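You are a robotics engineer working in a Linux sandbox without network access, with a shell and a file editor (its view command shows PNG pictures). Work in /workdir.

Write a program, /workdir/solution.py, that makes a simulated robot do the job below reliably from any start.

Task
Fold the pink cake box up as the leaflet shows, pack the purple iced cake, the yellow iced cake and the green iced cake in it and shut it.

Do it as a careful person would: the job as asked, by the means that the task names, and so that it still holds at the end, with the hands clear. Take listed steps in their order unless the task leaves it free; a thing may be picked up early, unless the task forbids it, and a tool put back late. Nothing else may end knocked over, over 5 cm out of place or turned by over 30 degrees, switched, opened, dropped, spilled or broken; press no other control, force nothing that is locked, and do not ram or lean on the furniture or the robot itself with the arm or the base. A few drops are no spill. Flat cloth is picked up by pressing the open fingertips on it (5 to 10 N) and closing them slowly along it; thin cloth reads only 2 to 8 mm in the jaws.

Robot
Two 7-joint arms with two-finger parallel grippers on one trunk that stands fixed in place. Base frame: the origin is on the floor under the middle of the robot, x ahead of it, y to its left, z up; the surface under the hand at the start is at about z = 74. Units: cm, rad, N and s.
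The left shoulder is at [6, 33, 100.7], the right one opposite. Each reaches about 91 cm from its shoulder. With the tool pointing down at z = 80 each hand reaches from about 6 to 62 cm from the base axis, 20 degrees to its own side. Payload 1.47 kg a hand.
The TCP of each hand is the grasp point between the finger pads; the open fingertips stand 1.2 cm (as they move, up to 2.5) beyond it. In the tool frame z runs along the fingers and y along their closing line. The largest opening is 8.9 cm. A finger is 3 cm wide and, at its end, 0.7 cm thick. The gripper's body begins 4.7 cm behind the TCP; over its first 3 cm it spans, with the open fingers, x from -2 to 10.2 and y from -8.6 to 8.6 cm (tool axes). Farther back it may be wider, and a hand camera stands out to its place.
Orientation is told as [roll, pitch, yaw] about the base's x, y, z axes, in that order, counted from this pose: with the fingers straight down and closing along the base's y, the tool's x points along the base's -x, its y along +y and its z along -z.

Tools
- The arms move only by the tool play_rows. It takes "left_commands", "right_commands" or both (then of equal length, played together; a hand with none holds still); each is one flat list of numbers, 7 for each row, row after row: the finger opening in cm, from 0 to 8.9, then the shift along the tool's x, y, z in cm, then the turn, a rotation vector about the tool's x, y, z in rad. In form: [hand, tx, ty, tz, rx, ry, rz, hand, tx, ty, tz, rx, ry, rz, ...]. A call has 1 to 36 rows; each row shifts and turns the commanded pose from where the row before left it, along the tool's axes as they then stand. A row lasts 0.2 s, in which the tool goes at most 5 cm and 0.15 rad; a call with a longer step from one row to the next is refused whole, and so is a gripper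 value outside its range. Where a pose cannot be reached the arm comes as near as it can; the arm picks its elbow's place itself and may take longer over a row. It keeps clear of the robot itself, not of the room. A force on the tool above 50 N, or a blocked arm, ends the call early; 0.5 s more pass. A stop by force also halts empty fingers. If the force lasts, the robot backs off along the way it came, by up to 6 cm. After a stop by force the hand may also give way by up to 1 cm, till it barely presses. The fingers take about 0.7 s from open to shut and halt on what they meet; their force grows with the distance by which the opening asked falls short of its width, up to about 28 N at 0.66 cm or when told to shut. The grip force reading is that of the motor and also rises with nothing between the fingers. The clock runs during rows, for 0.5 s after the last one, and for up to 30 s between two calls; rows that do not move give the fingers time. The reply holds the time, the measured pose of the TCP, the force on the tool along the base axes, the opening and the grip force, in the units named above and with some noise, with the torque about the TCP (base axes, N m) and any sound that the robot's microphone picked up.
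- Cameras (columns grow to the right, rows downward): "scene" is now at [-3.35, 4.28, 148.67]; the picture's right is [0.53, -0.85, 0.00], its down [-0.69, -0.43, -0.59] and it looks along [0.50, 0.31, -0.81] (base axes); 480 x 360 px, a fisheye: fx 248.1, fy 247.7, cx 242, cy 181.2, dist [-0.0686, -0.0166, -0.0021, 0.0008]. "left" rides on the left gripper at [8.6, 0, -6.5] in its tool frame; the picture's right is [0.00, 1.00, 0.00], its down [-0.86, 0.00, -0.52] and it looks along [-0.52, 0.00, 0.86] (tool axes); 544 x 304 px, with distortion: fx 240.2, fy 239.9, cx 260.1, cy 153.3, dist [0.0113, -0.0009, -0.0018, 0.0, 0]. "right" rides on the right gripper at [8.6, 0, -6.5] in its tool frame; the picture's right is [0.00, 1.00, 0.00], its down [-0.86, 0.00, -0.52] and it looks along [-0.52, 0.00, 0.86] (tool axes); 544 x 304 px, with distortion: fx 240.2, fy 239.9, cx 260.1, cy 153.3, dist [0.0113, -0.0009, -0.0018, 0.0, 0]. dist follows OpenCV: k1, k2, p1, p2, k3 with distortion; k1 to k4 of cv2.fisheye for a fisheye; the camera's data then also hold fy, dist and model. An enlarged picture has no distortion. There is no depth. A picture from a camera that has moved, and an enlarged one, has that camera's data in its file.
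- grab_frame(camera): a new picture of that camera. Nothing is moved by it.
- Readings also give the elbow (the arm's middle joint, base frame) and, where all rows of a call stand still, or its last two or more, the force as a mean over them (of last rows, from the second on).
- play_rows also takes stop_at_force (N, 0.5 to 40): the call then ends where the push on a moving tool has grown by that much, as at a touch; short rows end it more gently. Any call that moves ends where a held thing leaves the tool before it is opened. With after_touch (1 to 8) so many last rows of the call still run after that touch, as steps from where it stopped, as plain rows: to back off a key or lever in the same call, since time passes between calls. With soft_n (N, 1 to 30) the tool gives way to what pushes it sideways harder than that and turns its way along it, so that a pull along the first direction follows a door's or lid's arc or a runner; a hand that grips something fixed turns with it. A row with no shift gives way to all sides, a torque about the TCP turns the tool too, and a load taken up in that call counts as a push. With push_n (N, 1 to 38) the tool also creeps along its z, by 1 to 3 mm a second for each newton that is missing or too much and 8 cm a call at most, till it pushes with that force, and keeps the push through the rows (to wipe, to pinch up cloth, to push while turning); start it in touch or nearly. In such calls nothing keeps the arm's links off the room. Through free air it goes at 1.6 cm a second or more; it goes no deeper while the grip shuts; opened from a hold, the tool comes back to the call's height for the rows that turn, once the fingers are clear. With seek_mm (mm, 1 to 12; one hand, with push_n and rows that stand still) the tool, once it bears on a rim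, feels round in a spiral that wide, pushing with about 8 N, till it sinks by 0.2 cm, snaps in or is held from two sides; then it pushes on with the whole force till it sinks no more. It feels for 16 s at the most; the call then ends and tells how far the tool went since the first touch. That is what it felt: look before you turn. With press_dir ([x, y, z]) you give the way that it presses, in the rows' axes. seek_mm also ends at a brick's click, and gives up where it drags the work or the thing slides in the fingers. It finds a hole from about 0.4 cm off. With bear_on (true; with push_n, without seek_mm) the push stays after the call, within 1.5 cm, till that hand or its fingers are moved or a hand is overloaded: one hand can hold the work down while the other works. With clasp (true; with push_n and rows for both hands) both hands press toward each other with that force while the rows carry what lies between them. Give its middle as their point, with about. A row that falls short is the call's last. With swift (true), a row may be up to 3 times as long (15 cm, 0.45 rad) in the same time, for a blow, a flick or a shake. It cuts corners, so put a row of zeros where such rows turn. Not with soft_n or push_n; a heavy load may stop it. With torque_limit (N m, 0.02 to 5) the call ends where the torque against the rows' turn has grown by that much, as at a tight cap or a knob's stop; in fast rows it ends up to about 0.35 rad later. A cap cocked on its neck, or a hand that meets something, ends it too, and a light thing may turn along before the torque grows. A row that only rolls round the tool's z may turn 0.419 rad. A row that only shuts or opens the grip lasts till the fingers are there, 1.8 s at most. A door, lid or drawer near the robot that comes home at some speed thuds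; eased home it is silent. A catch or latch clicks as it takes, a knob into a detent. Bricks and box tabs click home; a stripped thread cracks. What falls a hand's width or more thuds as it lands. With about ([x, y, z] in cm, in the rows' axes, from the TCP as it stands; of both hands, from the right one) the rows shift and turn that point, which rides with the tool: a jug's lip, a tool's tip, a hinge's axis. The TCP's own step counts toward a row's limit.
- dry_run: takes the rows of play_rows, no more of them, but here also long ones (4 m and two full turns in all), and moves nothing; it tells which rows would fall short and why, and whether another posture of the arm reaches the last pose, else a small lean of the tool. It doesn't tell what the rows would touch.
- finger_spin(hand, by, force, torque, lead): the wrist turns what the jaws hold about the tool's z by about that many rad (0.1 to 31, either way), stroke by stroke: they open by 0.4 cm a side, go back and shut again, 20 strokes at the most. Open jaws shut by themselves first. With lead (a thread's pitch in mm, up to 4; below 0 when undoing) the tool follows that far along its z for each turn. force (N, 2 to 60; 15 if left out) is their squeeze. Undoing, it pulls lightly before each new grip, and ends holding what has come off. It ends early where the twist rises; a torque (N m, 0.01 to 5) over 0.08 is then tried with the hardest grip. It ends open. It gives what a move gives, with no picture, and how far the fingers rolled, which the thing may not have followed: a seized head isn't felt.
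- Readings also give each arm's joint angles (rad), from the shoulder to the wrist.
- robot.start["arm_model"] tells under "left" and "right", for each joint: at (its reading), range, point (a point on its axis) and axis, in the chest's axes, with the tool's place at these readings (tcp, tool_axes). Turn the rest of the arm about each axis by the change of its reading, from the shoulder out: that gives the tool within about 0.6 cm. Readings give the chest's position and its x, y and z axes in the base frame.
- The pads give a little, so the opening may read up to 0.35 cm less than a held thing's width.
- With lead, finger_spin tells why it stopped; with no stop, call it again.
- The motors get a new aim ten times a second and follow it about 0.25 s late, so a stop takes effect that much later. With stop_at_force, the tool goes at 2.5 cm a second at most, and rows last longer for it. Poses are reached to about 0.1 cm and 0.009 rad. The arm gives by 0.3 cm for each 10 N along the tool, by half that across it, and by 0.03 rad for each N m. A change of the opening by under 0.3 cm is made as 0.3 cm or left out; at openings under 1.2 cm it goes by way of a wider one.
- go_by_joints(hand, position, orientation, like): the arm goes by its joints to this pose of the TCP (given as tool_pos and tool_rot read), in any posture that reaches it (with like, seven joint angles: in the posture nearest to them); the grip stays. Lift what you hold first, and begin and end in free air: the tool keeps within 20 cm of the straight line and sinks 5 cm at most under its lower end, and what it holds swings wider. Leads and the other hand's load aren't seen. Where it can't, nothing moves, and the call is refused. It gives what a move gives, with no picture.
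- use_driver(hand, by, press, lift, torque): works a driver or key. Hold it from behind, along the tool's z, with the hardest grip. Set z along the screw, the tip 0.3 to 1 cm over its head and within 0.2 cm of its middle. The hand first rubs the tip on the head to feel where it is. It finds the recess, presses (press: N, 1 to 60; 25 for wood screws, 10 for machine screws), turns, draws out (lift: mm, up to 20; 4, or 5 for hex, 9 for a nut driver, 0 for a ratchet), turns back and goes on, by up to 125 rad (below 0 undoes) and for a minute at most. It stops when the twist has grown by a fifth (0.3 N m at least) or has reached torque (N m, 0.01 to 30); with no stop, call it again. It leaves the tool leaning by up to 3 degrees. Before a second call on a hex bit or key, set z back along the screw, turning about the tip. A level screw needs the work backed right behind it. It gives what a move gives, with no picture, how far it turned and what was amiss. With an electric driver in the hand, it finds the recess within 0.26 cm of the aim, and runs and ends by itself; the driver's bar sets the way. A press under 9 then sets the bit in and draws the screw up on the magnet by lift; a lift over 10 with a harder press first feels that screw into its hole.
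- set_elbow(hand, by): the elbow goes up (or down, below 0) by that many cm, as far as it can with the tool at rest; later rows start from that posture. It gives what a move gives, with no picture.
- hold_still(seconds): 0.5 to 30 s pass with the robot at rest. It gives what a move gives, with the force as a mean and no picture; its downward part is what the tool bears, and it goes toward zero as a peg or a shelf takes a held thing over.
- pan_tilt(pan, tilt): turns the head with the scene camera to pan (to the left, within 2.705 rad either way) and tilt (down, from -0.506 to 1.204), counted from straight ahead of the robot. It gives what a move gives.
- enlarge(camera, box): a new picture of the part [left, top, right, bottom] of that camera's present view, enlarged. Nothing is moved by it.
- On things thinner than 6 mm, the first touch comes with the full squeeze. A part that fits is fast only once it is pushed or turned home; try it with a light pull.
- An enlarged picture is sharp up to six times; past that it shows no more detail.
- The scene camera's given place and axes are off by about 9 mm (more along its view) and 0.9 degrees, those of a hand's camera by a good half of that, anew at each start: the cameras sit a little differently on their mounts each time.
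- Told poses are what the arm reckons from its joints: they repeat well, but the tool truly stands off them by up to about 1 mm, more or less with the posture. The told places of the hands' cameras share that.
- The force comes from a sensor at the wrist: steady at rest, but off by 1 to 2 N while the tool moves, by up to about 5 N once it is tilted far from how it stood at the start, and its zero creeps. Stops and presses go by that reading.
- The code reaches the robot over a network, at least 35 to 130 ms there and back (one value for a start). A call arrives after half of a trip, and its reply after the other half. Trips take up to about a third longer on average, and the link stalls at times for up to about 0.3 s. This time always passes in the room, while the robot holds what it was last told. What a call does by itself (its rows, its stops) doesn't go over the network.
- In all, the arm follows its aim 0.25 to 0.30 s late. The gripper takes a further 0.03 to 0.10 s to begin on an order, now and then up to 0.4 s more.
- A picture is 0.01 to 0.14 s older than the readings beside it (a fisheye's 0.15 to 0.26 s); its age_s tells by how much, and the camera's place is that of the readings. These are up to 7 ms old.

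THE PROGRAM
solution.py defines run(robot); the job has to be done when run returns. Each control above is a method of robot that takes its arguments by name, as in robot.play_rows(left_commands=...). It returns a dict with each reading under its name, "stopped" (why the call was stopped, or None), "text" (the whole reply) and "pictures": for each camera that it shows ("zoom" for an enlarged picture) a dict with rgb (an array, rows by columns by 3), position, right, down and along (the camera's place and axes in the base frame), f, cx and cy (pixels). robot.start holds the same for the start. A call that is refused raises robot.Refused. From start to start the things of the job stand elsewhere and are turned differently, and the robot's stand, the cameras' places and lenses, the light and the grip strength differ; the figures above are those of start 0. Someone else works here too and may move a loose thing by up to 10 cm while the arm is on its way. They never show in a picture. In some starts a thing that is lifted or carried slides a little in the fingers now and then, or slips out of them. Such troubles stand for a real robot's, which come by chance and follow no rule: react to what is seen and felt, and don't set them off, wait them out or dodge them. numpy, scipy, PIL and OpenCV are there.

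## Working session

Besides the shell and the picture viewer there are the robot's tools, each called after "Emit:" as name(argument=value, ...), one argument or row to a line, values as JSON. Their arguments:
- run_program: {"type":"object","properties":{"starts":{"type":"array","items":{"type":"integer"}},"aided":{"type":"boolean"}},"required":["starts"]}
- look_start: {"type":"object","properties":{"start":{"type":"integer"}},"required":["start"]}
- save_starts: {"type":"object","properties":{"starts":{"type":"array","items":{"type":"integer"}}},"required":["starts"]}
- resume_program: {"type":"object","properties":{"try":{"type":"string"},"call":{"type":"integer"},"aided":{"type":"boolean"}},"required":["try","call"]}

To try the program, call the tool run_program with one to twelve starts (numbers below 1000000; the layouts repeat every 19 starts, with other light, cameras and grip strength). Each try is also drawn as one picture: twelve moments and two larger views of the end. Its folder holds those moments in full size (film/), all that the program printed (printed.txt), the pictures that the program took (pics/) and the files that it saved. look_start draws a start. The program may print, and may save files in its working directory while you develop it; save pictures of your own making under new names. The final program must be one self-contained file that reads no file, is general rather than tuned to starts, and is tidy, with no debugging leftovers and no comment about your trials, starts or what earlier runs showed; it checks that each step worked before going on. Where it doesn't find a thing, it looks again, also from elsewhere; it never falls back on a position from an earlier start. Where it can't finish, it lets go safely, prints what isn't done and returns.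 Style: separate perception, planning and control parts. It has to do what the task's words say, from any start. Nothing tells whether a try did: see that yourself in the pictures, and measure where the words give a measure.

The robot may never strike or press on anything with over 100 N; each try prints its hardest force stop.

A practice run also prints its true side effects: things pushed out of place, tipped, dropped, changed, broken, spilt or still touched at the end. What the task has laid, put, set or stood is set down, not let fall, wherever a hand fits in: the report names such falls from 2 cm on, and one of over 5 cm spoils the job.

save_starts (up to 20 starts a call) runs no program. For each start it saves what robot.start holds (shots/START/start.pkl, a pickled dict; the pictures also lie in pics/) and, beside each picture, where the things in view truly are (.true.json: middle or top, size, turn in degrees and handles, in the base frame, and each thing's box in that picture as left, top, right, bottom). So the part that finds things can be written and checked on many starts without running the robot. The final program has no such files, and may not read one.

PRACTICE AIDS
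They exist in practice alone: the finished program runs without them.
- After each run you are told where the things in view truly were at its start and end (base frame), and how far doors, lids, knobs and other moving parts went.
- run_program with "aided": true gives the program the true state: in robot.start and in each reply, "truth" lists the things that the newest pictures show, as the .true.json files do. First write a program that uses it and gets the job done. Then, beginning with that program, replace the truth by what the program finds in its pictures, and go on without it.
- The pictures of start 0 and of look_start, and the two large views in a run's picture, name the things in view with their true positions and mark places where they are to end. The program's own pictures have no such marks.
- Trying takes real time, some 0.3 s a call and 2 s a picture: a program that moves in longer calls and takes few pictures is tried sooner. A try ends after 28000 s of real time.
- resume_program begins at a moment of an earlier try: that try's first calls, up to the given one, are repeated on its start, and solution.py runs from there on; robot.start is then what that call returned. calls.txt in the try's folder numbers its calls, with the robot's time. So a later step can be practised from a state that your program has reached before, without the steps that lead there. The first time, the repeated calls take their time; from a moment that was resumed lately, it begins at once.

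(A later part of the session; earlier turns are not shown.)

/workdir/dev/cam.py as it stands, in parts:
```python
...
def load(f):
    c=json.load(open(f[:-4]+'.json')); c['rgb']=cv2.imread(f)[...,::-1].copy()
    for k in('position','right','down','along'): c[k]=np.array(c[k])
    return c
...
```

```bash
cd /workdir/dev; cat lib0.py steps.py
```

```text
import numpy as np, json, pickle, re
from scipy.spatial.transform import Rotation as Rot
np.set_printoptions(precision=2,suppress=True,linewidth=200)
R0=np.diag([-1.,1,-1])
D=np.pi/180
def rot(ax,a): return Rot.from_rotvec(np.array(ax,float)/np.linalg.norm(ax)*a*D).as_matrix()
def Rx(a): return rot([1,0,0],a)
def Ry(a): return rot([0,1,0],a)
def Rz(a): return rot([0,0,1],a)
def V(*a): return np.array(a,float)
def cosd(a): return np.cos(a*D)
def sind(a): return np.sin(a*D)
def tiplen(g): return -2.96+np.sqrt(30.25-(g/2-0.92)**2)
L,Rr='left','right'
class Bot:
    def __init__(s,robot):
        s.robot=robot; s.r=robot.start if 'left_tool_pos' in robot.start else robot.hold_still(seconds=0.5)
        s.g={h:(0 if s.r[h+'_gripper_force']>10 else min(8.9,s.r[h+'_grip_width'])) for h in(L,Rr)}
        s.truth={}; s.upd(s.r); s.cmd={h:s.pose(h) for h in (L,Rr)}; s.o=V(0,0,0); s.B=np.eye(3); s.n=0
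    def upd(s,r):
        if 'left_tool_pos' in r: s.r=r
        for t in r.get('truth',[]) or []: s.truth[t['name'].replace('pink cake box ','')]=t
        return r
    def pose(s,h):
        r=s.r
        return np.array(r[h+'_tool_pos']), Rot.from_euler('xyz',r[h+'_tool_rot']).as_matrix()@R0
    def rows(s,h,path):
        p,R=s.cmd[h]; out=[]
        for q,S,g in path:
            out+=[float(g)]+list(R.T@(q-p))+list(Rot.from_matrix(R.T@S).as_rotvec()); p,R=q,S
        return [float(v) for v in out]
    def tip(s,h,meas=False):
        p,R=s.pose(h) if meas else s.cmd[h]
        g=s.r[h+'_grip_width'] if meas else s.g[h]
        return s.B.T@(p+R[:,2]*tiplen(g)-s.o), s.B.T@R
    def line(s,h,ways,v=4.,w=0.13):
        # ways: (tip position in work frame, orientation in the work frame, opening)
        p,R=s.tip(h); g0=s.g[h]; path=[]
        for way in ways:
            q=np.array(way[0],float) if way[0] is not None else p; S=way[1] if len(way)>1 and way[1] is not None else R
            g=way[2] if len(way)>2 else g0
            rv=Rot.from_matrix(R.T@S).as_rotvec()
            n=int(max(np.linalg.norm(q-p)/v,np.linalg.norm(rv)/w,abs(g-g0)/2.5))+1
            for i in range(1,n+1):
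                Ri=s.B@R@Rot.from_rotvec(rv*i/n).as_matrix(); gi=g0+(g-g0)*i/n
                path.append((s.o+s.B@(p+(q-p)*i/n)-Ri[:,2]*tiplen(gi),Ri,gi))
            p,R,g0=q,S,g
        return path
    def play(s,paths,**kw):
        n=max(len(p) for p in paths.values())
        paths={h:p+[p[-1]]*(n-len(p)) for h,p in paths.items()}
        i=0;again=0
        while i<n:
            r=s.upd(s.robot.play_rows(**{h+'_commands':s.rows(h,p[i:i+36]) for h,p in paths.items()},**kw))
            for h,p in paths.items():
                q=p[i:i+36][-1]; s.cmd[h]=q[:2]; s.g[h]=q[2]
                m=s.pose(h); e=np.linalg.norm(m[0]-q[0]); a=Rot.from_matrix(m[1].T@q[1]).magnitude()
                if r['stopped'] or kw.get('push_n'): s.cmd[h]=m
                elif np.linalg.norm(r[h+'_contact_force'])<2.5 and (e>0.5 or a>0.04):
                    print('  SHORT',h,round(e,2),round(a,3),r[h+'_joint angles'],r['text'].split('\n')[-1][:200]); s.cmd[h]=m
            for ln in r['text'].split('\n'):
                if re.search('click|thud|sound|heard|crack',ln): print('  TEXT',ln)
            if r['stopped']:
                if 'held thing left' in r['stopped'] and again<4:
                    again+=1; print('  (left)',end=''); i+=int(re.search(r'row (\d+)',r['stopped']).group(1))-1; continue
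                if 'as much as was asked' not in r['stopped']: print('  stopped:',r['stopped'])
                break
            i+=36
        return r
    def go(s,h,*ways,v=4.,w=0.13,**kw):
        return s.play({h:s.line(h,ways,v,w)},**kw)
    def both(s,lw,rw,v=4.,w=0.13,**kw):
        return s.play({L:s.line(L,lw,v,w),Rr:s.line(Rr,rw,v,w)},**kw)
    def F(s,h): return s.B.T@np.array(s.r[h+'_contact_force'])
    def show(s,h,tag=''):
        print(tag,h[0],s.tip(h,True)[0],'e',s.tip(h,True)[0]-s.tip(h)[0],'F',s.F(h),'g',s.r[h+'_grip_width'])
    def frame(s,c): return s.upd(s.robot.grab_frame(camera=c))
    def zoom(s,c,box): return s.upd(s.robot.enlarge(camera=c,box=[float(b) for b in box]))
    def wait(s,t=0.5): return s.upd(s.robot.hold_still(seconds=t))
    def setbox(s):
        t=s.truth['pink cake box']; s.o=V(t['centre'][0],t['centre'][1],74.0); s.B=Rz(t['yaw'])
        pv=[s.truth[k]['pivot'] for k in('left side','right side') if k in s.truth]
        if len(pv)==2:
            d=np.subtract(pv[1],pv[0]); s.B=Rz(0.5*t['yaw']+0.5*(t['yaw']+(np.arctan2(d[1],d[0])/D-t['yaw']+180)%360-180))
    def ang(s,*names):
        ab={'right side':'RS','left side':'LS','right front ear':'RFE','left front ear':'LFE','right back ear':'RBE','left back ear':'LBE','front wall':'FW','wall top':'WT','inner wall':'IW','back wall':'BW','lid':'LID','left lid wing':'LW','right lid wing':'RW','lid flap':'FL'}
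        t=s.truth['pink cake box']
        return ' '.join(f"{v}={s.truth[k]['now']:.0f}" for k,v in ab.items() if k in s.truth and (v in names or not names and abs(s.truth[k]['now'])>0.5))+f" box {t['centre']} {t['yaw']} t{t['tilt']}"
    def snap(s,span=55,c=None,tag=None):
        pic=s.robot.start['pictures']['scene'] if not hasattr(s,'sc') else s.sc
        P=s.o+s.B@(V(0,3,2) if c is None else V(*c))
        d=P-pic['position']; x,y,z=d@pic['right'],d@pic['down'],d@pic['along']; r=np.hypot(x,y); t=np.arctan2(r,z); t*=1-0.0686*t*t
        u,v=pic['cx']+pic['f']*t*x/r,pic['cy']+pic['f']*t*y/r
        s.zoom('scene',[u-span,v-span,u+span,v+span])
        if tag is not None: print(tag,s.ang())
# orientation in the box frame: spin (0: closing along box x, camera to the box's front), lean toward azimuth az by tilt
def ori(spin=0,tilt=0,az=0):
    return rot([-sind(az),cosd(az),0],tilt)@Rz(90+spin)@R0

def hand(yaw,tilt=0,az=0): return rot([-sind(az),cosd(az),0],tilt)@Rz(yaw)@R0
def yawof(R): return np.arctan2(-R[1,0],-R[0,0])/D
def near(a,lo): return (a-lo)%180+lo
def turn(b,h,p,y0,y1,g=None):
    n=int(abs(y1-y0)/60)+1; q=b.tip(h)[0]
    b.go(h,*[(q+(V(*p)-q)*i/n,hand(y0+(y1-y0)*i/n),b.g[h] if g is None else g) for i in range(1,n+1)])
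def cyaw(b,h):
    y=yawof(b.B@b.tip(h)[1]); return y-360 if y>20 else y
def move_cake(b,h,name,to):
    b.frame('scene'); t=b.truth[name]; c=V(*t['centre'][:2],0); y=near(t['yaw'],-280)
    jump(b,h,c+V(0,0,10),hand(y),7); b.frame(h); c=V(*b.truth[name]['centre'][:2],0)
    b.go(h,(c+V(0,0,4),),(c+V(0,0,0.5),),(None,None,3.7)); b.wait(0.6)
    b.go(h,(c+V(0,0,1.5),),(V(*to,1.5),),(V(*to,0.5),),(None,None,6),(V(*to,12),))
def hold(b,h,p,R,f=25):
    jump(b,h,(*p,9),R,0); b.go(h,(V(*p,1.6),R,0))
    b.go(h,(V(*p,0),),v=0.3,stop_at_force=3)
    b.play({h:[b.cmd[h]+(0,)]*5},push_n=f,bear_on=True,press_dir=list(b.cmd[h][1].T@V(0,0,-1)))
def drag(b,to,yaw):
    b.frame('scene'); t=b.truth['pink cake box']; c=V(*t['centre'][:2],0); a=t['yaw']
    pts={L:V(-10.9,8.7,0),Rr:V(10.9,-9,0)}; z={}; y=-180-(yaw-a)/2
    for h in (L,Rr):
        p=c+Rz(a)@pts[h]; jump(b,h,p+V(0,0,8),hand(y),0); b.go(h,(p+V(0,0,1),)); b.go(h,(p-V(0,0,0.5),),v=0.3,stop_at_force=3); z[h]=b.tip(h)[0][2]-0.3
    ways={h:[(c+(V(*to,0)-c)*k+Rz(a+(yaw-a)*k)@pts[h]+V(0,0,z[h]),hand(y+(yaw-a)*k)) for k in np.linspace(0,1,30)] for h in (L,Rr)}
    b.both(ways[L],ways[Rr]); b.show(L); b.show(Rr); print(z,b.r['left_joint angles'],b.r['right_joint angles'])
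    b.both(*[[(b.tip(h)[0]+V(0,0,12),)] for h in (L,Rr)]); b.frame('scene'); print(b.ang())
def flap(b,h,H,u,Lp,yaw,final,N=13,name=None,first=55):
    H=V(*H,0); u=V(*u,0); Z=V(0,0,1); az=np.arctan2(u[1],u[0])/D; g=3.5
    R=hand(yaw,4,az); ax=R[:,1]*np.sign(R[:,1]@u); o=-ax*g/2
    def at(r,z): return H+u*r+Z*z+o
    def where(): 
        p=b.tip(h,1)[0]-o-H; return V(p@u,p[2])
    jump(b,h,at(Lp+0.7,8),R,g); b.go(h,(at(Lp+0.7,0.8),R,g))
    b.go(h,(at(Lp+0.7,-0.6),),v=0.2,stop_at_force=2); z0=where()[1]
    b.go(h,(at(Lp+0.7,z0-0.1),),(at(Lp-0.7,z0-0.1),),v=0.4); e=where()[0]
    ways=[(at(e-N/9,z0-0.1),)]
    for a in [np.arcsin(z/Lp)/D for z in (0.02,0.12,0.25,0.45,0.7,1.0)]+list(np.linspace(np.arcsin(1.4/Lp)/D,first,7)):
        T=min(a*0.35,4.5)
        ways.append((at(e+Lp*(cosd(a)-1)+(-N*cosd(a)-T*sind(a))/9,z0+Lp*sind(a)+(-N*sind(a)+T*cosd(a))/20),))
    b.go(h,*ways); b.snap(); print('lift',where(),b.F(h),b.ang(name))
    b.go(h,(at(Lp*cosd(first)+0.5,Lp*sind(first)),),(at(Lp+0.6,Lp*0.5),),(at(Lp+0.6,0.5),),v=1); b.snap(); print('rel',b.ang(name))
    ways=[]; r=Lp-1
    for a in list(range(20,final,10))+[final]:
        ways.append((at(Lp*cosd(a),Lp*sind(a)-1) if a<=90 else at(r*cosd(a)+0.1*sind(a),r*sind(a)+0.1-0.1*cosd(a)),))
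    b.go(h,*ways,v=0.8); b.snap(); w=where(); print('over',w,np.arctan2(w[1]-0.1,w[0])/D,b.F(h),b.ang(name))
    b.go(h,*ways[::-1][1:7],(at(2,Lp),),(at(2,8),),v=1); b.snap(); print('rest',b.ang())
Z=V(0,0,1)
def clear(b,h):
    d=getattr(b,'shift',{}).pop(h,V(0,0,0)); p,R=b.tip(h)
    b.upd(b.robot.play_rows(**{h+'_commands':b.rows(h,b.line(h,[(p-d+Z*1.4,),(p-d+Z*4,)],v=0.7))})); b.cmd[h]=b.pose(h)
    b.go(h,(b.tip(h)[0]-R[:,2]*5+Z*5,))
def away(b,h):
    s=1 if h==L else -1
    if b.tip(h)[0][2]<12: clear(b,h)
    jump(b,h,(-3,s*22+2,18),hand(-180))
def hold(b,h,p,R,f=30,pre=(0,0)):
    jump(b,h,(*p,12),R,0); b.go(h,(V(*p,1.4),R,0),(None,),(None,)); F0=b.F(h)
    b.go(h,(V(*p,0),),v=0.2,stop_at_force=3)
    kw=dict(bear_on=True,press_dir=list(b.cmd[h][1].T@V(0,0,-1))); d=V(0,0,0); b.shift={h:d}
    for k,n in enumerate((12,f,f,f)):
        b.play({h:b.line(h,[(b.tip(h)[0]+d,)]+[(None,)]*3,v=0.3)},push_n=n,**kw)
        F=b.F(h)-F0; e=F[:2]*(f/max(F[2],8) if k==0 else 1)-pre
        if k and np.linalg.norm(e)<2: print('hold',F); break
        d=V(*e/16,0)
        if k<3: b.shift[h]=b.shift[h]+d
class Flap:
    def __init__(s,b,h,H,u,Lp,yaw,name,lean=10):
        s.b,s.h,s.Lp,s.name=b,h,Lp,name; s.H=V(*H,0); s.u=V(*u,0); s.g=3.
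        s.R=hand(yaw,lean,np.arctan2(u[1],u[0])/D); s.o=-s.R[:,1]*np.sign(s.R[:,1]@s.u)*s.g/2
    def at(s,r,z): return (s.H+s.u*r+Z*z+s.o,s.R,s.g)
    def where(s,meas=1):
        p=s.b.tip(s.h,meas)[0]-s.o-s.H; return V(p@s.u,p[2])
    def prise(s,N,stages,back):
        b,h,Lp,at,u=s.b,s.h,s.Lp,s.at,s.u
        jump(b,h,*at(Lp+0.7,10)); b.go(h,at(Lp+0.7,0.7),(None,)); F0=s.F0=b.F(h)
        b.go(h,at(Lp+0.7,-0.6),v=0.2,stop_at_force=2); z0=s.z0=s.where()[1]
        b.go(h,at(Lp+0.7,z0-0.05),at(Lp-0.6,z0-0.05),v=0.4); e=s.where()[0]
        s.H=s.H+u*(e+0.15-Lp); r=s.where(0)[0]; a0=0
        arc=lambda r,a: at(r*cosd(a),z0-0.05+r*sind(a)+min(a,12)*0.02)
        for a1 in stages:
            f=(b.F(h)-F0)@(u*cosd(a0)+Z*sind(a0))
            if f<2: print('SLIP'); return False
            r-=np.clip((N-f)/16,-0.4,0.4)
            b.go(h,*[arc(r,a) for a in np.linspace(a0,a1,4)]); a0=a1
        b.go(h,*[arc(r+(Lp-0.1-r)*t**3,a0+(back-a0)*t) for t in np.linspace(0.1,1,10)],at(Lp+0.7,Lp*sind(back)),at(Lp+0.7,z0+0.1),v=0.6)
        return True
    def over(s,a0,final,depth=1,pre=0,dwell=8):
        b,h,Lp,at=s.b,s.h,s.Lp,s.at; ways=[]; r=Lp-1
        for a in list(range(a0,final,6 if Lp>5 else 10))+[final]:
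            q=Lp-pre*np.clip((50-a)/20,0,1); d=min(1,depth+max(0,a-40)/30)
            ways.append(at(q*cosd(a)+0.18*d,max(q*sind(a)-d,s.z0+0.1)) if a<=80 else at(r*cosd(a)+0.15*sind(a),r*sind(a)+0.14-0.15*cosd(a)))
        b.go(h,*ways,v=0.8); b.wait(dwell); b.snap(); print('over',s.where(),b.F(h),b.ang(*s.name))
        b.go(h,*[w for w in ways[::-1][1:] if (w[0]-s.H-s.o)@s.u<Lp*0.7],at(Lp*0.75,r*0.8),at(Lp*0.75,max(10,Lp+3)),v=1); b.snap(); print('rest',b.ang())
def ear(b,h,sx,sy,yaw,final=150,r=3.4,z=0.5):
    R=hand(yaw); H=V(sx*8.65,sy*6.4,z); nm=('R' if sx>0 else 'L'); nm=(nm+'S',nm+('BE' if sy>0 else 'FE'))
    def at(be,gap=0,up=0):
        d=V(-sx*sind(be),sy*cosd(be),0); m=V(sx*cosd(be),sy*sind(be),0); lean=np.interp(be,(45,90),(8,0))
        return (H+d*r+m*(0.14+gap+1.5*abs(m@R[:,0])+(1.15+0.016*lean)*abs(m@R[:,1]))+Z*(up+0.02*lean),hand(yaw,lean,90-90*sx),0)
    jump(b,h,*at(-30,0.6,8)); b.go(h,at(-30,0.6))
    ways=[at(a) for a in list(range(-30,final,15))+[final]]
    b.go(h,*ways,v=1.2); b.wait(8); b.snap(); print('ear',b.F(h),b.ang(*nm)[:-28],end=' ')
    b.go(h,*ways[::-1][1:-8],at(80),at(80,0,8),v=1.5); b.snap(); print('rest',b.ang()[:-28])
def dirv(a): return V(-cosd(a),sind(a))
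def nrm(a): return V(-sind(a),-cosd(a))
def roofpt(th,psi,s,w=None,off=0.135):
    w=psi/2 if w is None else w
    return V(0,0.135)+4.3*dirv(th)+0.65*dirv(th+w)+s*dirv(th+psi)+off*nrm(th+psi)
def jaws(O,I,yaw=-180):
    d=I-O; m=(O+I)/2
    return (V(0,m[0]-6.65,m[1]),hand(yaw,np.arctan2(d[1],d[0])/D,-90),float(np.linalg.norm(d)))
def outer(O,lam,g): return jaws(V(*O),V(*O)+g*V(cosd(lam),sind(lam)))

def side(b,h,sx,yaw): return fold(b,h,(sx*8.65,0),(sx,0),4.3,yaw,144,11,'RS' if sx>0 else 'LS')
def fold(b,h,H,u,Lp,yaw,goal,N,name,dwell=8):
    f=Flap(b,h,H,u,Lp,yaw,(name,))
    if not f.prise(N,(6,16,30,45,60),30): return False
    at=f.at; r=Lp-0.9; P=lambda a: at(r*cosd(a)+0.15*sind(a),r*sind(a)+0.14-0.15*cosd(a)); a=goal+4
    b.go(h,*[at(Lp*cosd(a)+0.18,max(Lp*sind(a)-0.9,0.2)) for a in range(20,81,10)],*[P(x) for x in np.linspace(90,a,8)],v=0.8)
    for k in range(5):
        w=f.where(); got=np.arctan2(w[1]-0.135,w[0])/D%360+0.5
        if got>goal-1.5 or np.linalg.norm(b.F(h))>25: break
        a+=min(8,1.3*(goal-got)); b.go(h,P(a),v=0.3)
    b.wait(dwell); b.snap(); print('over',a,got,b.F(h),b.ang(*f.name))
    e=goal*0.6; b.go(h,*[P(x) for x in np.linspace(a,e,7)],at(Lp*cosd(e)+0.4,Lp+0.3),at(Lp*cosd(e)+0.4,10),v=0.8); b.snap(); print('rest',b.ang()); return True
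def roll(b,h):
    N=('RS','RFE','FW','WT','IW')
    def rep(tag): b.snap(); print(tag,b.F(h),b.tip(h,1)[0]-b.tip(h)[0],b.r['right_grip_width'],b.ang(*N)[:-28])
    f=Flap(b,h,(0,-11.3),(0,-1),4.5,-180,N)
    if not f.prise(9,(6,16,30,45,62),28): return
    f.over(25,130)
    wedge(b,h)
def wedge(b,h):
    N=('RS','RFE','FW','WT','IW')
    def rep(tag): b.snap(); print(tag,b.F(h),b.tip(h,1)[0]-b.tip(h)[0],b.r['right_grip_width'],b.ang(*N)[:-28])
    C=V(0,0.135); G=7.5; b.snap(); b.setbox()
    jump(b,h,*outer((-10,8),40,G))
    b.go(h,outer((-9,0.6),40,G),outer((-5.6,0.6),40,G),(None,),v=1); F0=b.F(h); r=4.6
    for k in range(4):
        b.go(h,outer((-r,0.6),40,G),v=0.3); f=F0[1]-b.F(h)[1]; print(r,f)
        if f>5: break
        r-=min(0.25,(6.5-f)/22)
    b.go(h,*[outer(C+r*dirv(a),40-a/4,G) for a in (10,20,30,40,50,60,70,78)],v=0.5); rep('lift')
    b.go(h,*[outer(C+r*dirv(a),40-a/4,G) for a,r in ((65,r),(50,4.7),(35,5.3),(25,6.5))],v=0.8); rep('rest')
    shut(b,h)
def inner(I,lam,g): return jaws(I-g*V(cosd(lam),sind(lam)),I)
def shut(b,h):
    N=('RS','RFE','LFE','FW','WT','IW'); C=V(0,0.135)
    def rep(tag): b.snap(); print(tag,b.F(h),(b.tip(h,1)[0]-b.tip(h)[0])[1:],b.r['right_grip_width'],b.ang(*N)[:-28])
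    P=lambda th,psi,s=2.9,lam=0: roofpt(th,psi,s,w=min(psi*0.8,88),off=0.135+0.65*max(0,sind(th+psi+lam)))
    jump(b,h,*inner(V(-11,12),55,4.4)); b.go(h,inner(V(-11,5.2),58,4.4))
    b.go(h,*[inner(P(th,th/8,2.9,58),58,4.4) for th in (45,60,75,90)],v=0.6); rep('up')
    for th,psi,lam in ((91,35,58),(91,60,52),(91,85,40),(90,110,25)):
        b.go(h,inner(P(th,psi,2.9,lam),lam,4.4),v=0.4,w=0.06); rep((th,psi))
        if np.linalg.norm(b.F(h))>20: return
    for psi,s in ((130,2.9),(145,2.8),(160,2.6),(178,2.4)):
        th=89; O=C+np.interp(psi,(120,175),(2.6,2.3))*dirv(th)+0.135*nrm(th)
        b.go(h,jaws(O,P(th,psi,s)),(None,),(None,),v=0.5,w=0.06); rep(psi)
        if np.linalg.norm(b.F(h))>20: break
def lidpt(bw,lid,d,off=0.135):
    u=lambda a:V(cosd(a),sind(a)); a=bw+lid
    return V(6.65,0.135)+4.3*u(bw)+d*u(a)+off*V(sind(a),-cosd(a))
def pusher(bw,lid,d=10.4):
    a=bw+lid; lean=np.interp(a,(15,60),(28,45)); n=V(sind(a),-cosd(a)); ax=V(sind(lean),cosd(lean)); t=V(-cosd(lean),sind(lean))
    if a+lean>=90: p=lidpt(bw,lid,d)+n*0.65*abs(n@t)+(0 if a+lean>180 else 0); p=lidpt(bw,lid,d)-t*0.65*np.sign(-n@t)
    else: p=lidpt(bw,lid,12.435)-t*0.9-ax*(12.435-d)
    return (V(0,*p),hand(-180,lean,90),0)

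def guide(lid,r,fl,gap=0,lean=55):
    a=90+lid+fl; p=lidpt(90,lid,12.3,0)+r*V(cosd(a),sind(a))+(0.135+gap)*V(sind(a),-cosd(a))
    return (V(0,*(p-0.65*V(cosd(lean),sind(lean)))),hand(-180,lean,-90),0)
def step7(b,rep):
    jump(b,Rr,(0,-6.33,12),hand(-180),3); b.go(Rr,(V(0,-6.33,2),)); b.go(Rr,(None,None,0.9),(None,None,0),(None,),(None,))
    jump(b,L,(0,24,10),hand(-180),3.6); b.go(L,(V(0,24,1.6),)); b.go(L,(V(0,23.25,1.6),None,0),(None,),(None,),(None,),v=0.3); b.show(L)
    ways=[]
    for a in range(0,49,6):
        p=lidpt(a*0.8,a*0.27,12.3,0); ln=a*0.42
        ways.append((V(0,p[0]-1.47*sind(ln),p[1]+1.47*cosd(ln)),hand(-180,ln,-90)))
    b.go(L,*ways,*ways[::-1][:7],v=1.5); b.go(L,(b.tip(L)[0]+V(0,0.4,0),None,3.6),(None,),(b.tip(L)[0]+V(0,0.5,5),)); rep('rest')
    b.go(L,(V(0,26.5,11),hand(-180,15,90),0),(V(0,26.5,2.5),hand(-180,20,90)),(V(0,24,0.9),hand(-180,28,90)))
    b.go(L,*[pusher(a,a/8) for a in range(10,91,5)],*[pusher(90,a) for a in (15,20)],v=1.2); rep(110)
    b.wait(8)
    b.go(L,*[pusher(a,a/8) for a in range(90,44,-5)],(V(0,22,13),hand(-180,30,90)),(V(0,23,20),hand(-180)),v=1.2)
    b.go(Rr,(None,None,3),(None,),(V(0,-6.33,10),)); rep('free')
def pack(b,h,name,x,via):
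    b.frame('scene'); t=b.truth[name]; c=b.B.T@(V(*t['centre'][:2],74)-b.o); y=near(t['yaw']-90,-275)
    jump(b,h,c+V(0,0,12),hand(y),8); b.wait(1); F0=b.F(h)
    b.go(h,(c+V(0,0,4),),(c+V(0,0,0.6),),(None,None,5.4),(None,),(None,),(None,)); b.show(h)
    b.go(h,(c+V(0,0,5.8),)); b.wait(1); print('weight',b.F(h)-F0,b.r[h+'_gripper_force'])
    b.go(h,*[(V(*p,5.8),hand((y-180)/2)) for p in via],(V(x,0.6,5.8),hand(-180))); b.go(h,(V(x,0.6,0.9),),v=1.5); b.show(h)
    b.go(h,(None,None,7),(None,),(None,),(V(x,0.6,7),),*[(V(*p,9),) for p in via[::-1]]); b.snap(); print(name,b.truth[name])
```

```bash
cd /workdir/dev; cat e15.py; echo -------; cat e19.py; echo -------; cat e18_ok.py; echo ------; cat kin.py; cat mk.sh
```

```text
def run(robot):
    b=Bot(robot); b.o=V(0,0,74)
    b.sc=b.frame('scene')['pictures']['scene']
    b.setbox(); b.snap(tag='start')
    away(b,Rr)
    hold(b,L,(2,0),hand(-180,45,60),pre=(5,0))
    if not side(b,Rr,-1,-270): return
    away(b,Rr); away(b,L); b.snap(); b.setbox()
    hold(b,Rr,(-1,0),hand(-30,45,-120),pre=(-5,0)); b.snap(); b.setbox()
    if not side(b,L,1,-90): return
    ear(b,L,1,1,-90)
    ear(b,L,-1,1,-90)
    away(b,L); away(b,Rr); b.snap(); b.setbox()
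    hold(b,L,(0,2.5),hand(-180,38,90)); b.snap(); b.setbox()
    ear(b,Rr,1,-1,-270,145)
    ear(b,Rr,-1,-1,-270,145)
    f=Flap(b,Rr,(0,-6.65),(0,-1),9.15,-180,('RS','RFE','FW','WT','IW'))
    if not f.prise(8.5,(4,12,22),2): return
    f.over(2,92,depth=0.3,pre=0.55,dwell=0.5)
-------
def run(robot):
    b=Bot(robot); b.o=V(0,0,74)
    b.sc=b.frame('scene')['pictures']['scene']
    b.setbox()
    def snap(span=60,c=(0,10,3),tag=None,f=b.snap): f(span,c,tag)
    b.snap=snap
    def look(): b.snap(); b.setbox()
    def rep(t): b.snap(); print(t,b.F(L),b.F(Rr),b.ang('BW','LID','FL','LW','RW','RBE','LBE'),b.truth['lid']['centre'])
    hold(b,Rr,(2,17.5),hand(-180,45,-80),pre=(5,0)); look()
    if not fold(b,L,(-8.25,19),(-1,0),3.5,-90,152,11,'LW'): return
    jump(b,L,(-3,30,16),hand(-90)); clear(b,Rr); look()
    hold(b,Rr,(-2,17.5),hand(-180,45,-100),pre=(-5,0)); look()
    if not fold(b,L,(8.25,19),(1,0),3.5,-90,152,11,'RW'): return
    jump(b,L,(0,30,16),hand(-180)); clear(b,Rr); look()
    hold(b,Rr,(0,12.5),hand(-180,42,-90),pre=(0,-4)); look()
    if not fold(b,L,(0,23.25),(0,1),3.55,-180,120,9,'FL',0.5): return
    jump(b,L,(0,30,16),hand(-180)); clear(b,Rr); away(b,Rr); look()
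    step7(b,rep); away(b,Rr); look()
    pack(b,L,'purple iced cake',4.8,[(-14,28),(-14,0)]); b.go(L,(V(-14,30,14),))
    pack(b,L,'yellow iced cake',0,[(-14,28),(-14,0)]); b.go(L,(V(-14,30,18),))
    pack(b,Rr,'green iced cake',-4.8,[(-5,-14)]); away(b,Rr); jump(b,L,(0,24,18),hand(-180),0); look()
-------
def run(robot):
    b=Bot(robot); b.o=V(0,0,74)
    b.sc=b.frame('scene')['pictures']['scene']
    b.setbox()
    def snap(span=45,c=(0,2,5),tag=None,f=b.snap): f(span,c,tag)
    b.snap=snap
    def rep(t): b.snap(); b.frame(Rr); print(t,b.F(L),b.F(Rr),b.ang('BW','LID','FL','LW','RW'),b.truth['lid']['centre'])
    b.snap(); b.setbox()
    R=hand(-180,62,-90); p=V(0,-6.45+0.3,4.57+0.57)
    jump(b,Rr,p+V(0,-2,8),R,0)
    b.go(Rr,(p+V(0,0,0.6),),(None,),(None,)); b.go(Rr,(p-V(0,0,0.9),),v=0.2,stop_at_force=3); b.show(Rr)
    b.go(Rr,(b.tip(Rr)[0]-V(0,0,0.3),),(None,)); b.show(Rr)
    b.play({Rr:[b.cmd[Rr]+(0,)]*4},push_n=8,bear_on=True,press_dir=list(b.cmd[Rr][1].T@V(0,0,-1))); b.show(Rr)
    b.go(L,(V(0,23,13),hand(-180,30,90),0),pusher(38,5),*[pusher(a,a/8) for a in range(45,91,5)],*[pusher(90,a,np.interp(a,(15,60),(10.4,6.7))) for a in range(15,61,5)],v=1.5); rep(60)
    q=b.tip(Rr)[0]; b.go(Rr,(q+V(0,0,0.6),),(q+V(0,-0.5,1.1),),(q+V(0,-3.5,1.1),),v=0.4); b.cmd[Rr]=b.pose(Rr); b.go(Rr,guide(60,2.4,60,1.2),v=1); rep('off')
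    b.go(Rr,guide(60,2.9,62),guide(60,2.7,80),guide(60,2.5,95),guide(60,2.4,108),v=0.6); rep('in')
    S=[(60+17*t,2.4-1.1*t,108+4*t) for t in np.linspace(0,1,8)]
    b.both([pusher(90,s[0],6.7) for s in S],[guide(*s) for s in S]); rep(77)
    b.go(Rr,(b.tip(Rr)[0]+V(0,-3,1),),(b.tip(Rr)[0]+V(0,-6,6),),v=1.5); rep('off')
    for a0,a1 in((77,85),(85,90),(90,93)):
        b.go(L,*[pusher(90,a,6.7) for a in np.linspace(a0,a1,3)],v=0.4); rep(a1)
        if np.linalg.norm(b.F(L))>12: break
    b.wait(3); b.go(L,(b.tip(L)[0]+V(0,3,8),),v=1); rep('rest'); b.wait(10); rep('later')
------
class Kin:
    def __init__(s,start,h):
        m=start['arm_model'][h]; C=np.array(start['chest axes']).T; c=np.array(start['chest position'])
        s.q0=np.array(m['at']); s.lo,s.hi=np.array(m['range']).T
        s.P=np.array(m['point'])@C.T+c; A=np.array(m['axis'])@C.T; s.A=A/np.linalg.norm(A,axis=1)[:,None]
        s.tcp=C@np.array(m['tcp'])+c; s.R=Rot.from_matrix(C@np.array(m['tool_axes']).T).as_matrix()
        s.K=np.array([[[0,-a[2],a[1]],[a[2],0,-a[0]],[-a[1],a[0],0]] for a in s.A]); s.K2=s.K@s.K
    def fk(s,q):
        d=np.asarray(q)-s.q0; E=np.eye(3)+np.sin(d)[:,None,None]*s.K+(1-np.cos(d))[:,None,None]*s.K2
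        R=np.eye(3); t=np.zeros(3); P=np.zeros((7,3)); A=np.zeros((7,3))
        for i in range(7):
            P[i]=R@s.P[i]+t; A[i]=R@s.A[i]; R=R@E[i]; t=P[i]-R@s.P[i]
        return R@s.tcp+t,R@s.R,P,A
    def swivel(s,P):
        n=P[4]-P[0]; n/=np.linalg.norm(n); up=V(0,0,1)-n*n[2]; up/=np.linalg.norm(up); e=P[3]-P[0]
        return np.arctan2(e@np.cross(up,n),e@up)
    def ik(s,p,R,q,swivel=None,it=60):
        q=np.array(q,float)
        for _ in range(it):
            t,S,P,A=s.fk(q)
            e=np.r_[(p-t)/30,Rot.from_matrix(R@S.T).as_rotvec()]
            J=np.vstack([np.cross(A,t-P).T/30,A.T])
            if swivel is not None:
                w=s.swivel(P); row=[(s.swivel(s.fk(q+1e-4*np.eye(7)[i])[2])-w)/1e-4 if i<4 else 0 for i in range(7)]
                e=np.r_[e,swivel-w]; J=np.vstack([J,row])
            if np.abs(e).max()<1e-3: return q
            dq=J.T@np.linalg.solve(J@J.T+1e-4*np.eye(len(e)),e); q+=dq*min(1,0.5/np.abs(dq).max())
        return None
    def posture(s,p,R,now,wall=99,sw=(0,-20,20,-40)):
        best=(1e9,None); w=p-R[:,2]*24-s.P[0]; az=np.arctan2(w[1],w[0])
        for a in sw:
            for j5,j6 in ((0,0.9),(0,-0.7),(1.4,0.7),(-1.4,0.7)):
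                q=s.ik(p,R,[az*s.A[0,2],0.4,0,1.9,j5,j6,0],a*D,30)
                if q is None: continue
                q=(q+np.pi)%(2*np.pi)-np.pi; m=min((q-s.lo).min(),(s.hi-q).min()); P=s.fk(q)[2]
                if m<0.05: continue
                c=abs(a)/40+6*max(0,0.5-m)+0.3*abs(q[4])+0.1*np.abs(q-now).sum()+3*max(0,0.4-abs(q[5]))+max(0,P[2:,1].max()+12-wall)
                if c<best[0]: best=(c,q)
        return best[1]
def jump(b,h,p,R,g=None):
    if not hasattr(b,'K'): b.K={k:Kin(ARM,k) for k in(L,Rr)}
    if g is not None and abs(g-b.g[h])>0.2: b.play({h:[b.cmd[h]+(g,)]})
    R=b.B@R; P=b.o+b.B@V(*p)-R[:,2]*tiplen(b.g[h]); now=np.array(b.r[h+'_joint angles']); K=b.K[h]
    q=K.posture(P,R,now,50)
    if q is None: print('NO POSTURE',h,P); return
    lows=np.array([K.fk(now+(q-now)*t)[0] for t in np.linspace(0,1,15)])
    r=b.upd(b.robot.go_by_joints(hand=h,position=list(P),orientation=list(Rot.from_matrix(R@R0.T).as_euler('xyz')),like=list(q)))
    b.cmd[h]=(P,R); e=np.abs(np.array(r[h+'_joint angles'])-q).max()
    if e>0.1 or r['stopped'] or lows[:,2].min()<min(lows[0,2],lows[-1,2])-1: print('jump',h,q,r[h+'_joint angles'],r['stopped'],'low',lows[:,2].min(),lows[0,2],lows[-1,2])
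    if r['stopped']: b.cmd[h]=b.pose(h)
cd /workdir/dev; cat lib0.py arm.py kin.py steps.py $1 > ../solution.py
```

```bash
cd /workdir; cat /tmp/t1.py; cat dev/mont.py dev/crop.py; python3 -c "
import pickle
s=pickle.load(open('shots/3/start.pkl','rb'))
print(s.keys()); print(s['text'][:1500]); print(s['arm_model']['left']); print({k:(v if k!='rgb' else v.shape) for k,v in s['pictures']['scene'].items()})
"; cat runs/050_start18/calls.txt | tail -5; ls runs/050_start18/pics | tail; cat shots/3/pics/*scene.true.json | head -c 3000
```

```text
import pickle,json,time
exec(open('/workdir/src/p1.py').read()+open('/workdir/src/p2.py').read())
np.set_printoptions(precision=2,suppress=True,linewidth=200)
for k in range(19):
    s=pickle.load(open(f'/workdir/shots/{k}/start.pkl','rb')); T={t['name']:t for t in json.load(open(f'/workdir/shots/{k}/pics/000_scene.true.json'))['things']}
    p=Picture(s['pictures']['scene'],Camera(SCENE)); box=Box(Frame(45,15,74)); t=time.time()
    box.frame,sc=search_box(p,box); learn_cast(p,box); t1=time.time(); q=fit_box(box,[p],reaches=(2,1,1)); b=T['pink cake box']
    print(k,round(float(sc),2),box.frame.origin[:2]-b['centre'][:2],round(wrap(box.frame.yaw-b['yaw']),1),np.array(q),p.camera.cast,round(t1-t,2),round(time.time()-t1,2),end=' ')
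    for c in CAKES:
        f=find_cake(p,c,box.frame.origin,45); t=T.get(c+' iced cake')
        print('| none' if f is None else f"| {f.centre[:2]-t['centre'][:2]} {wrap(f.yaw-t['yaw'],-90,180):.0f} {f.misfit:.2f}" if t else '| ??',end='')
    print()
print(repr(s['pictures']['left']['right'].tolist()),s['pictures']['left']['position'].tolist())
import sys
from PIL import Image, ImageDraw
def mont(files,cols,w=None,out='/tmp/a.png',rot=0):
    ims=[Image.open(f).convert('RGB') for f in files]
    if rot: ims=[i.rotate(rot,expand=True) for i in ims]
    if w: ims=[i.resize((w,int(w*i.size[1]/i.size[0])),Image.LANCZOS) for i in ims]
    cw=max(i.size[0] for i in ims); rows=[ims[k:k+cols] for k in range(0,len(ims),cols)]
    hs=[max(i.size[1] for i in r) for r in rows]
    W=Image.new('RGB',(cw*cols,sum(hs))); d=ImageDraw.Draw(W); y=0;k=0
    for r,h in zip(rows,hs):
        for j,i in enumerate(r):
            W.paste(i,(j*cw,y)); f=files[k].split('/'); d.text((j*cw+3,y+3),(f[-3][-12:]+' ' if len(f)>2 else '')+f[-1],fill=(255,255,0)); k+=1
        y+=h
    W.save(out)
if __name__=='__main__':
    mont(sys.argv[3:],int(sys.argv[1]),int(sys.argv[2]) or None)
import sys,cv2,numpy as np
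cols=int(sys.argv[1]); l,t,r,b=map(int,sys.argv[2].split(',')); k=float(sys.argv[3]); ims=[]
for f in sys.argv[4:]:
    im=cv2.imread(f)[t:b,l:r]; im=(255*(im/255.)**0.7).astype('uint8'); im=cv2.resize(im,None,fx=k,fy=k,interpolation=cv2.INTER_CUBIC); cv2.putText(im,f.split('/')[-1][:3],(2,12),0,0.4,(0,255,255)); ims.append(im)
while len(ims)%cols: ims.append(ims[0]*0)
cv2.imwrite('/tmp/a.png',np.vstack([np.hstack(ims[i:i+cols]) for i in range(0,len(ims),cols)]))
dict_keys(['stopped', 'text', 'time', 'left_tool_pos', 'left_tool_rot', 'left_contact_force', 'left_moment', 'left_grip_width', 'left_gripper_force', 'left_joint angles', 'left_elbow', 'right_tool_pos', 'right_tool_rot', 'right_contact_force', 'right_moment', 'right_grip_width', 'right_gripper_force', 'right_joint angles', 'right_elbow', 'chest position', 'chest axes', 'head pan, tilt', 'pictures', 'arm_model'])
time: 0.0
left_tool_pos: [26.17, 38.16, 104.16]
left_tool_rot: [0.0, 0.0, 0.0]
left_contact_force: [0.0, 0.0, 0.0]
left_moment: [0.0, 0.0, 0.0]
left_grip_width: 8.88
left_gripper_force: 0.1
left_joint angles: [-1.059, -1.126, 0.435, 2.527, 0.393, 1.693, 2.33]
left_elbow: [-3.98, 10.59, 117.6]
right_tool_pos: [38.95, 4.16, 108.14]
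right_tool_rot: [0.0, 0.0, 0.0]
right_contact_force: [0.0, 0.0, 0.0]
right_moment: [0.0, 0.0, 0.0]
right_grip_width: 8.88
right_gripper_force: 0.1
right_joint angles: [0.766, 0.063, 0.084, 1.639, -0.005, 1.44, -2.292]
right_elbow: [10.8, -27.82, 129.61]
chest position: [0.0, -0.01, 100.7]
chest axes: [[1.0, 0.0, 0.0], [0.0, 1.0, 0.0], [0.0, 0.0, 1.0]]
head pan, tilt: [0.618, 0.773]
{'at': [-1.05924, -1.12574, 0.43424, 2.52654, 0.39357, 1.6921, 2.32984], 'range': [[-3.05433, 3.05433], [-2.02458, 2.05949], [-3.05433, 3.05433], [-0.05236, 3.15905], [-3.05433, 3.05433], [-1.65806, 3.10669], [-3.05433, 3.05433]], 'point': [[6.0, 33.0, 0.0], [6.0, 33.0, 0.0], [-6.95, 9.94, 12.61], [-4.02, 10.65, 16.91], [20.93, 32.65, 28.16], [20.93, 32.65, 28.16], [26.16, 38.16, 18.46]], 'axis': [[0.0, 0.0, -1.0], [-0.8719, 0.4896, 0.0], [0.4419, 0.787, -0.4305], [-0.7023, 0.6021, 0.3798], [-0.6829, -0.7204, -0.1208], [-0.7257, 0.688, -0.0009], [-0.0005, 0.0008, 1.0]], 'slides': [False, False, False, False, False, False, False], 'tcp': [26.17, 38.15, 3.48], 'tool_axes': [[-1.0, -0.0002, -0.0005], [-0.0002, 1.0, -0.0008], [0.0005, -0.0008, -1.0]]}
{'position': array([ -2.78,   5.27, 150.12]), 'right': array([ 0.5788, -0.8154,  0.    ]), 'down': array([-0.5691, -0.404 , -0.7162]), 'along': array([ 0.584 ,  0.4145, -0.6979]), 'f': 248.1, 'cx': 242.0, 'cy': 181.2, 'fy': 247.7, 'dist': array([-0.0686, -0.0166, -0.0021,  0.0008]), 'model': 'fisheye', 'age_s': 0.166, 'rgb': (360, 480, 3)}
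351 605.8 s enlarge
352 605.8 s grab_frame
353 616.4 s hold_still
354 616.4 s enlarge
355 616.5 s grab_frame
404_right.json
404_right.png
407_zoom.json
407_zoom.png
408_right.json
408_right.png
410_zoom.json
410_zoom.png
411_right.json
411_right.png
{"time_s": 0.0, "things": [{"name": "pink cake box", "centre": [37.8, 22.3, 74.1], "size": [17.3, 13.3, 0.3], "yaw": -92.0, "tilt": 0, "foot_top_z": [74.0, 74.3], "box": [245, 226, 302, 277]}, {"name": "purple iced cake", "centre": [35.2, 43.3, 75.2], "size": [5.9, 4.3, 2.5], "yaw": -156.0, "tilt": 0, "foot_top_z": [74.0, 76.5]}, {"name": "pink cake box inside", "top": [38.0, 22.3, 74.3], "size": [14.6, 9.6], "yaw": -92.0}, {"name": "yellow iced cake", "centre": [54.7, 37.8, 75.2], "size": [5.9, 4.3, 2.5], "yaw": -178.0, "tilt": 0, "foot_top_z": [74.0, 76.5], "box": [255, 194, 266, 207]}, {"name": "green iced cake", "centre": [42.2, 3.4, 75.2], "size": [5.9, 4.3, 2.5], "yaw": -53.0, "tilt": 0, "foot_top_z": [74.0, 76.5], "box": [314, 257, 332, 272]}, {"name": "pink cake box left front ear", "centre": [29.1, 33.4, 74.1], "handles": [[27.0, 32.6, 74.1]], "moves": "turns", "axis": [0.04, 1.0, 0.0], "pivot": [31.9, 33.4, 74.1], "now": -0.0, "shut_open": [90.0, 0.0]}, {"name": "pink cake box left side", "centre": [38.2, 33.1, 74.1], "moves": "turns", "axis": [1.0, -0.04, 0.0], "pivot": [38.1, 30.9, 74.1], "now": 0.0, "shut_open": [90.0, 0.0], "box": [242, 221, 262, 244]}, {"name": "pink cake box wall top", "centre": [26.5, 22.7, 74.1], "moves": "turns", "axis": [0.04, 1.0, 0.0], "pivot": [26.8, 22.7, 74.1], "now": -0.0, "shut_open": [90.0, 0.0], "box": [250, 271, 275, 287]}, {"name": "pink cake box inner wall", "centre": [24.0, 22.8, 74.1], "handles": [[22.7, 22.8, 74.1]], "moves": "turns", "axis": [0.04, 1.0, 0.0], "pivot": [26.2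, 22.7, 74.1], "now": -0.0, "shut_open": [90.0, 0.0], "box": [251, 273, 273, 296]}, {"name": "pink cake box front wall", "centre": [29.0, 22.6, 74.1], "moves": "turns", "axis": [0.04, 1.0, 0.0], "pivot": [31.1, 22.5, 74.1], "now": -0.0, "shut_open": [90.0, 0.0], "box": [247, 255, 282, 287]}, {"name": "pink cake box right side", "centre": [37.4, 11.5, 74.1], "moves": "turns", "axis": [-1.0, 0.04, 0.0], "pivot": [37.5, 13.6, 74.1], "now": 0.0, "shut_open": [90.0, 0.0], "box": [282, 249, 311, 282]}, {"name": "pink cake box right back ear", "centre": [46.1, 11.2, 74.1], "handles": [[48.0, 11.5, 74.1]], "moves": "turns", "axis": [-0.04, -1.0, 0.0], "pivot": [43.7, 11.2, 74.1], "now": 0.0, "shut_open": [90.0, 0.0], "box": [302, 240, 315, 254]}, {"name": "pink cake box right front ear", "centre": [28.4, 11.8, 74.1], "handles": [[26.3, 12.3, 74.1]], "moves": "turns", "axis": [0.04, 1.0, 0.0], "pivot": [31.1, 11.6, 74.1], "now": -0.0, "shut_open": [90.0, 0.0], "box": [273, 276, 293, 294]}, {"name": "pink cake box left back ear", "centre": [46.9, 32.7, 74.1], "handles": [[48.7, 31.8, 74.1]], "moves": "turns", "axis": [-0.04, -1.0, 0.0], "pivot": [44.5, 32.9, 74.1], "now": 0.0, "shut_open": [90.0, 0.0], "box": [253, 214, 268, 227]}, {"name": "pink cake box right lid wing", "centre": [54.8, 11.8, 74.1], "handles": [[55.7, 10.7, 74.1]], "moves": "turns", "axis": [-1.0, 0.04, 0.0], "pivot": [54.6, 13.4, 74.1], "now": 0.0, "shut_open": [90.
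```

```bash
cd /workdir; ls shots/0/pics; python3 dev/mont.py 4 480 $(for i in $(seq 0 11); do ls shots/$i/pics/*scene.png; done); cp /tmp/a.png /tmp/m1.png; python3 dev/mont.py 4 480 $(for i in $(seq 12 18); do ls shots/$i/pics/*scene.png; done); cp /tmp/a.png /tmp/m2.png
```

```text
000_left.json
000_left.png
000_left.true.json
000_right.json
000_right.png
000_right.true.json
000_scene.json
000_scene.png
000_scene.true.json
```

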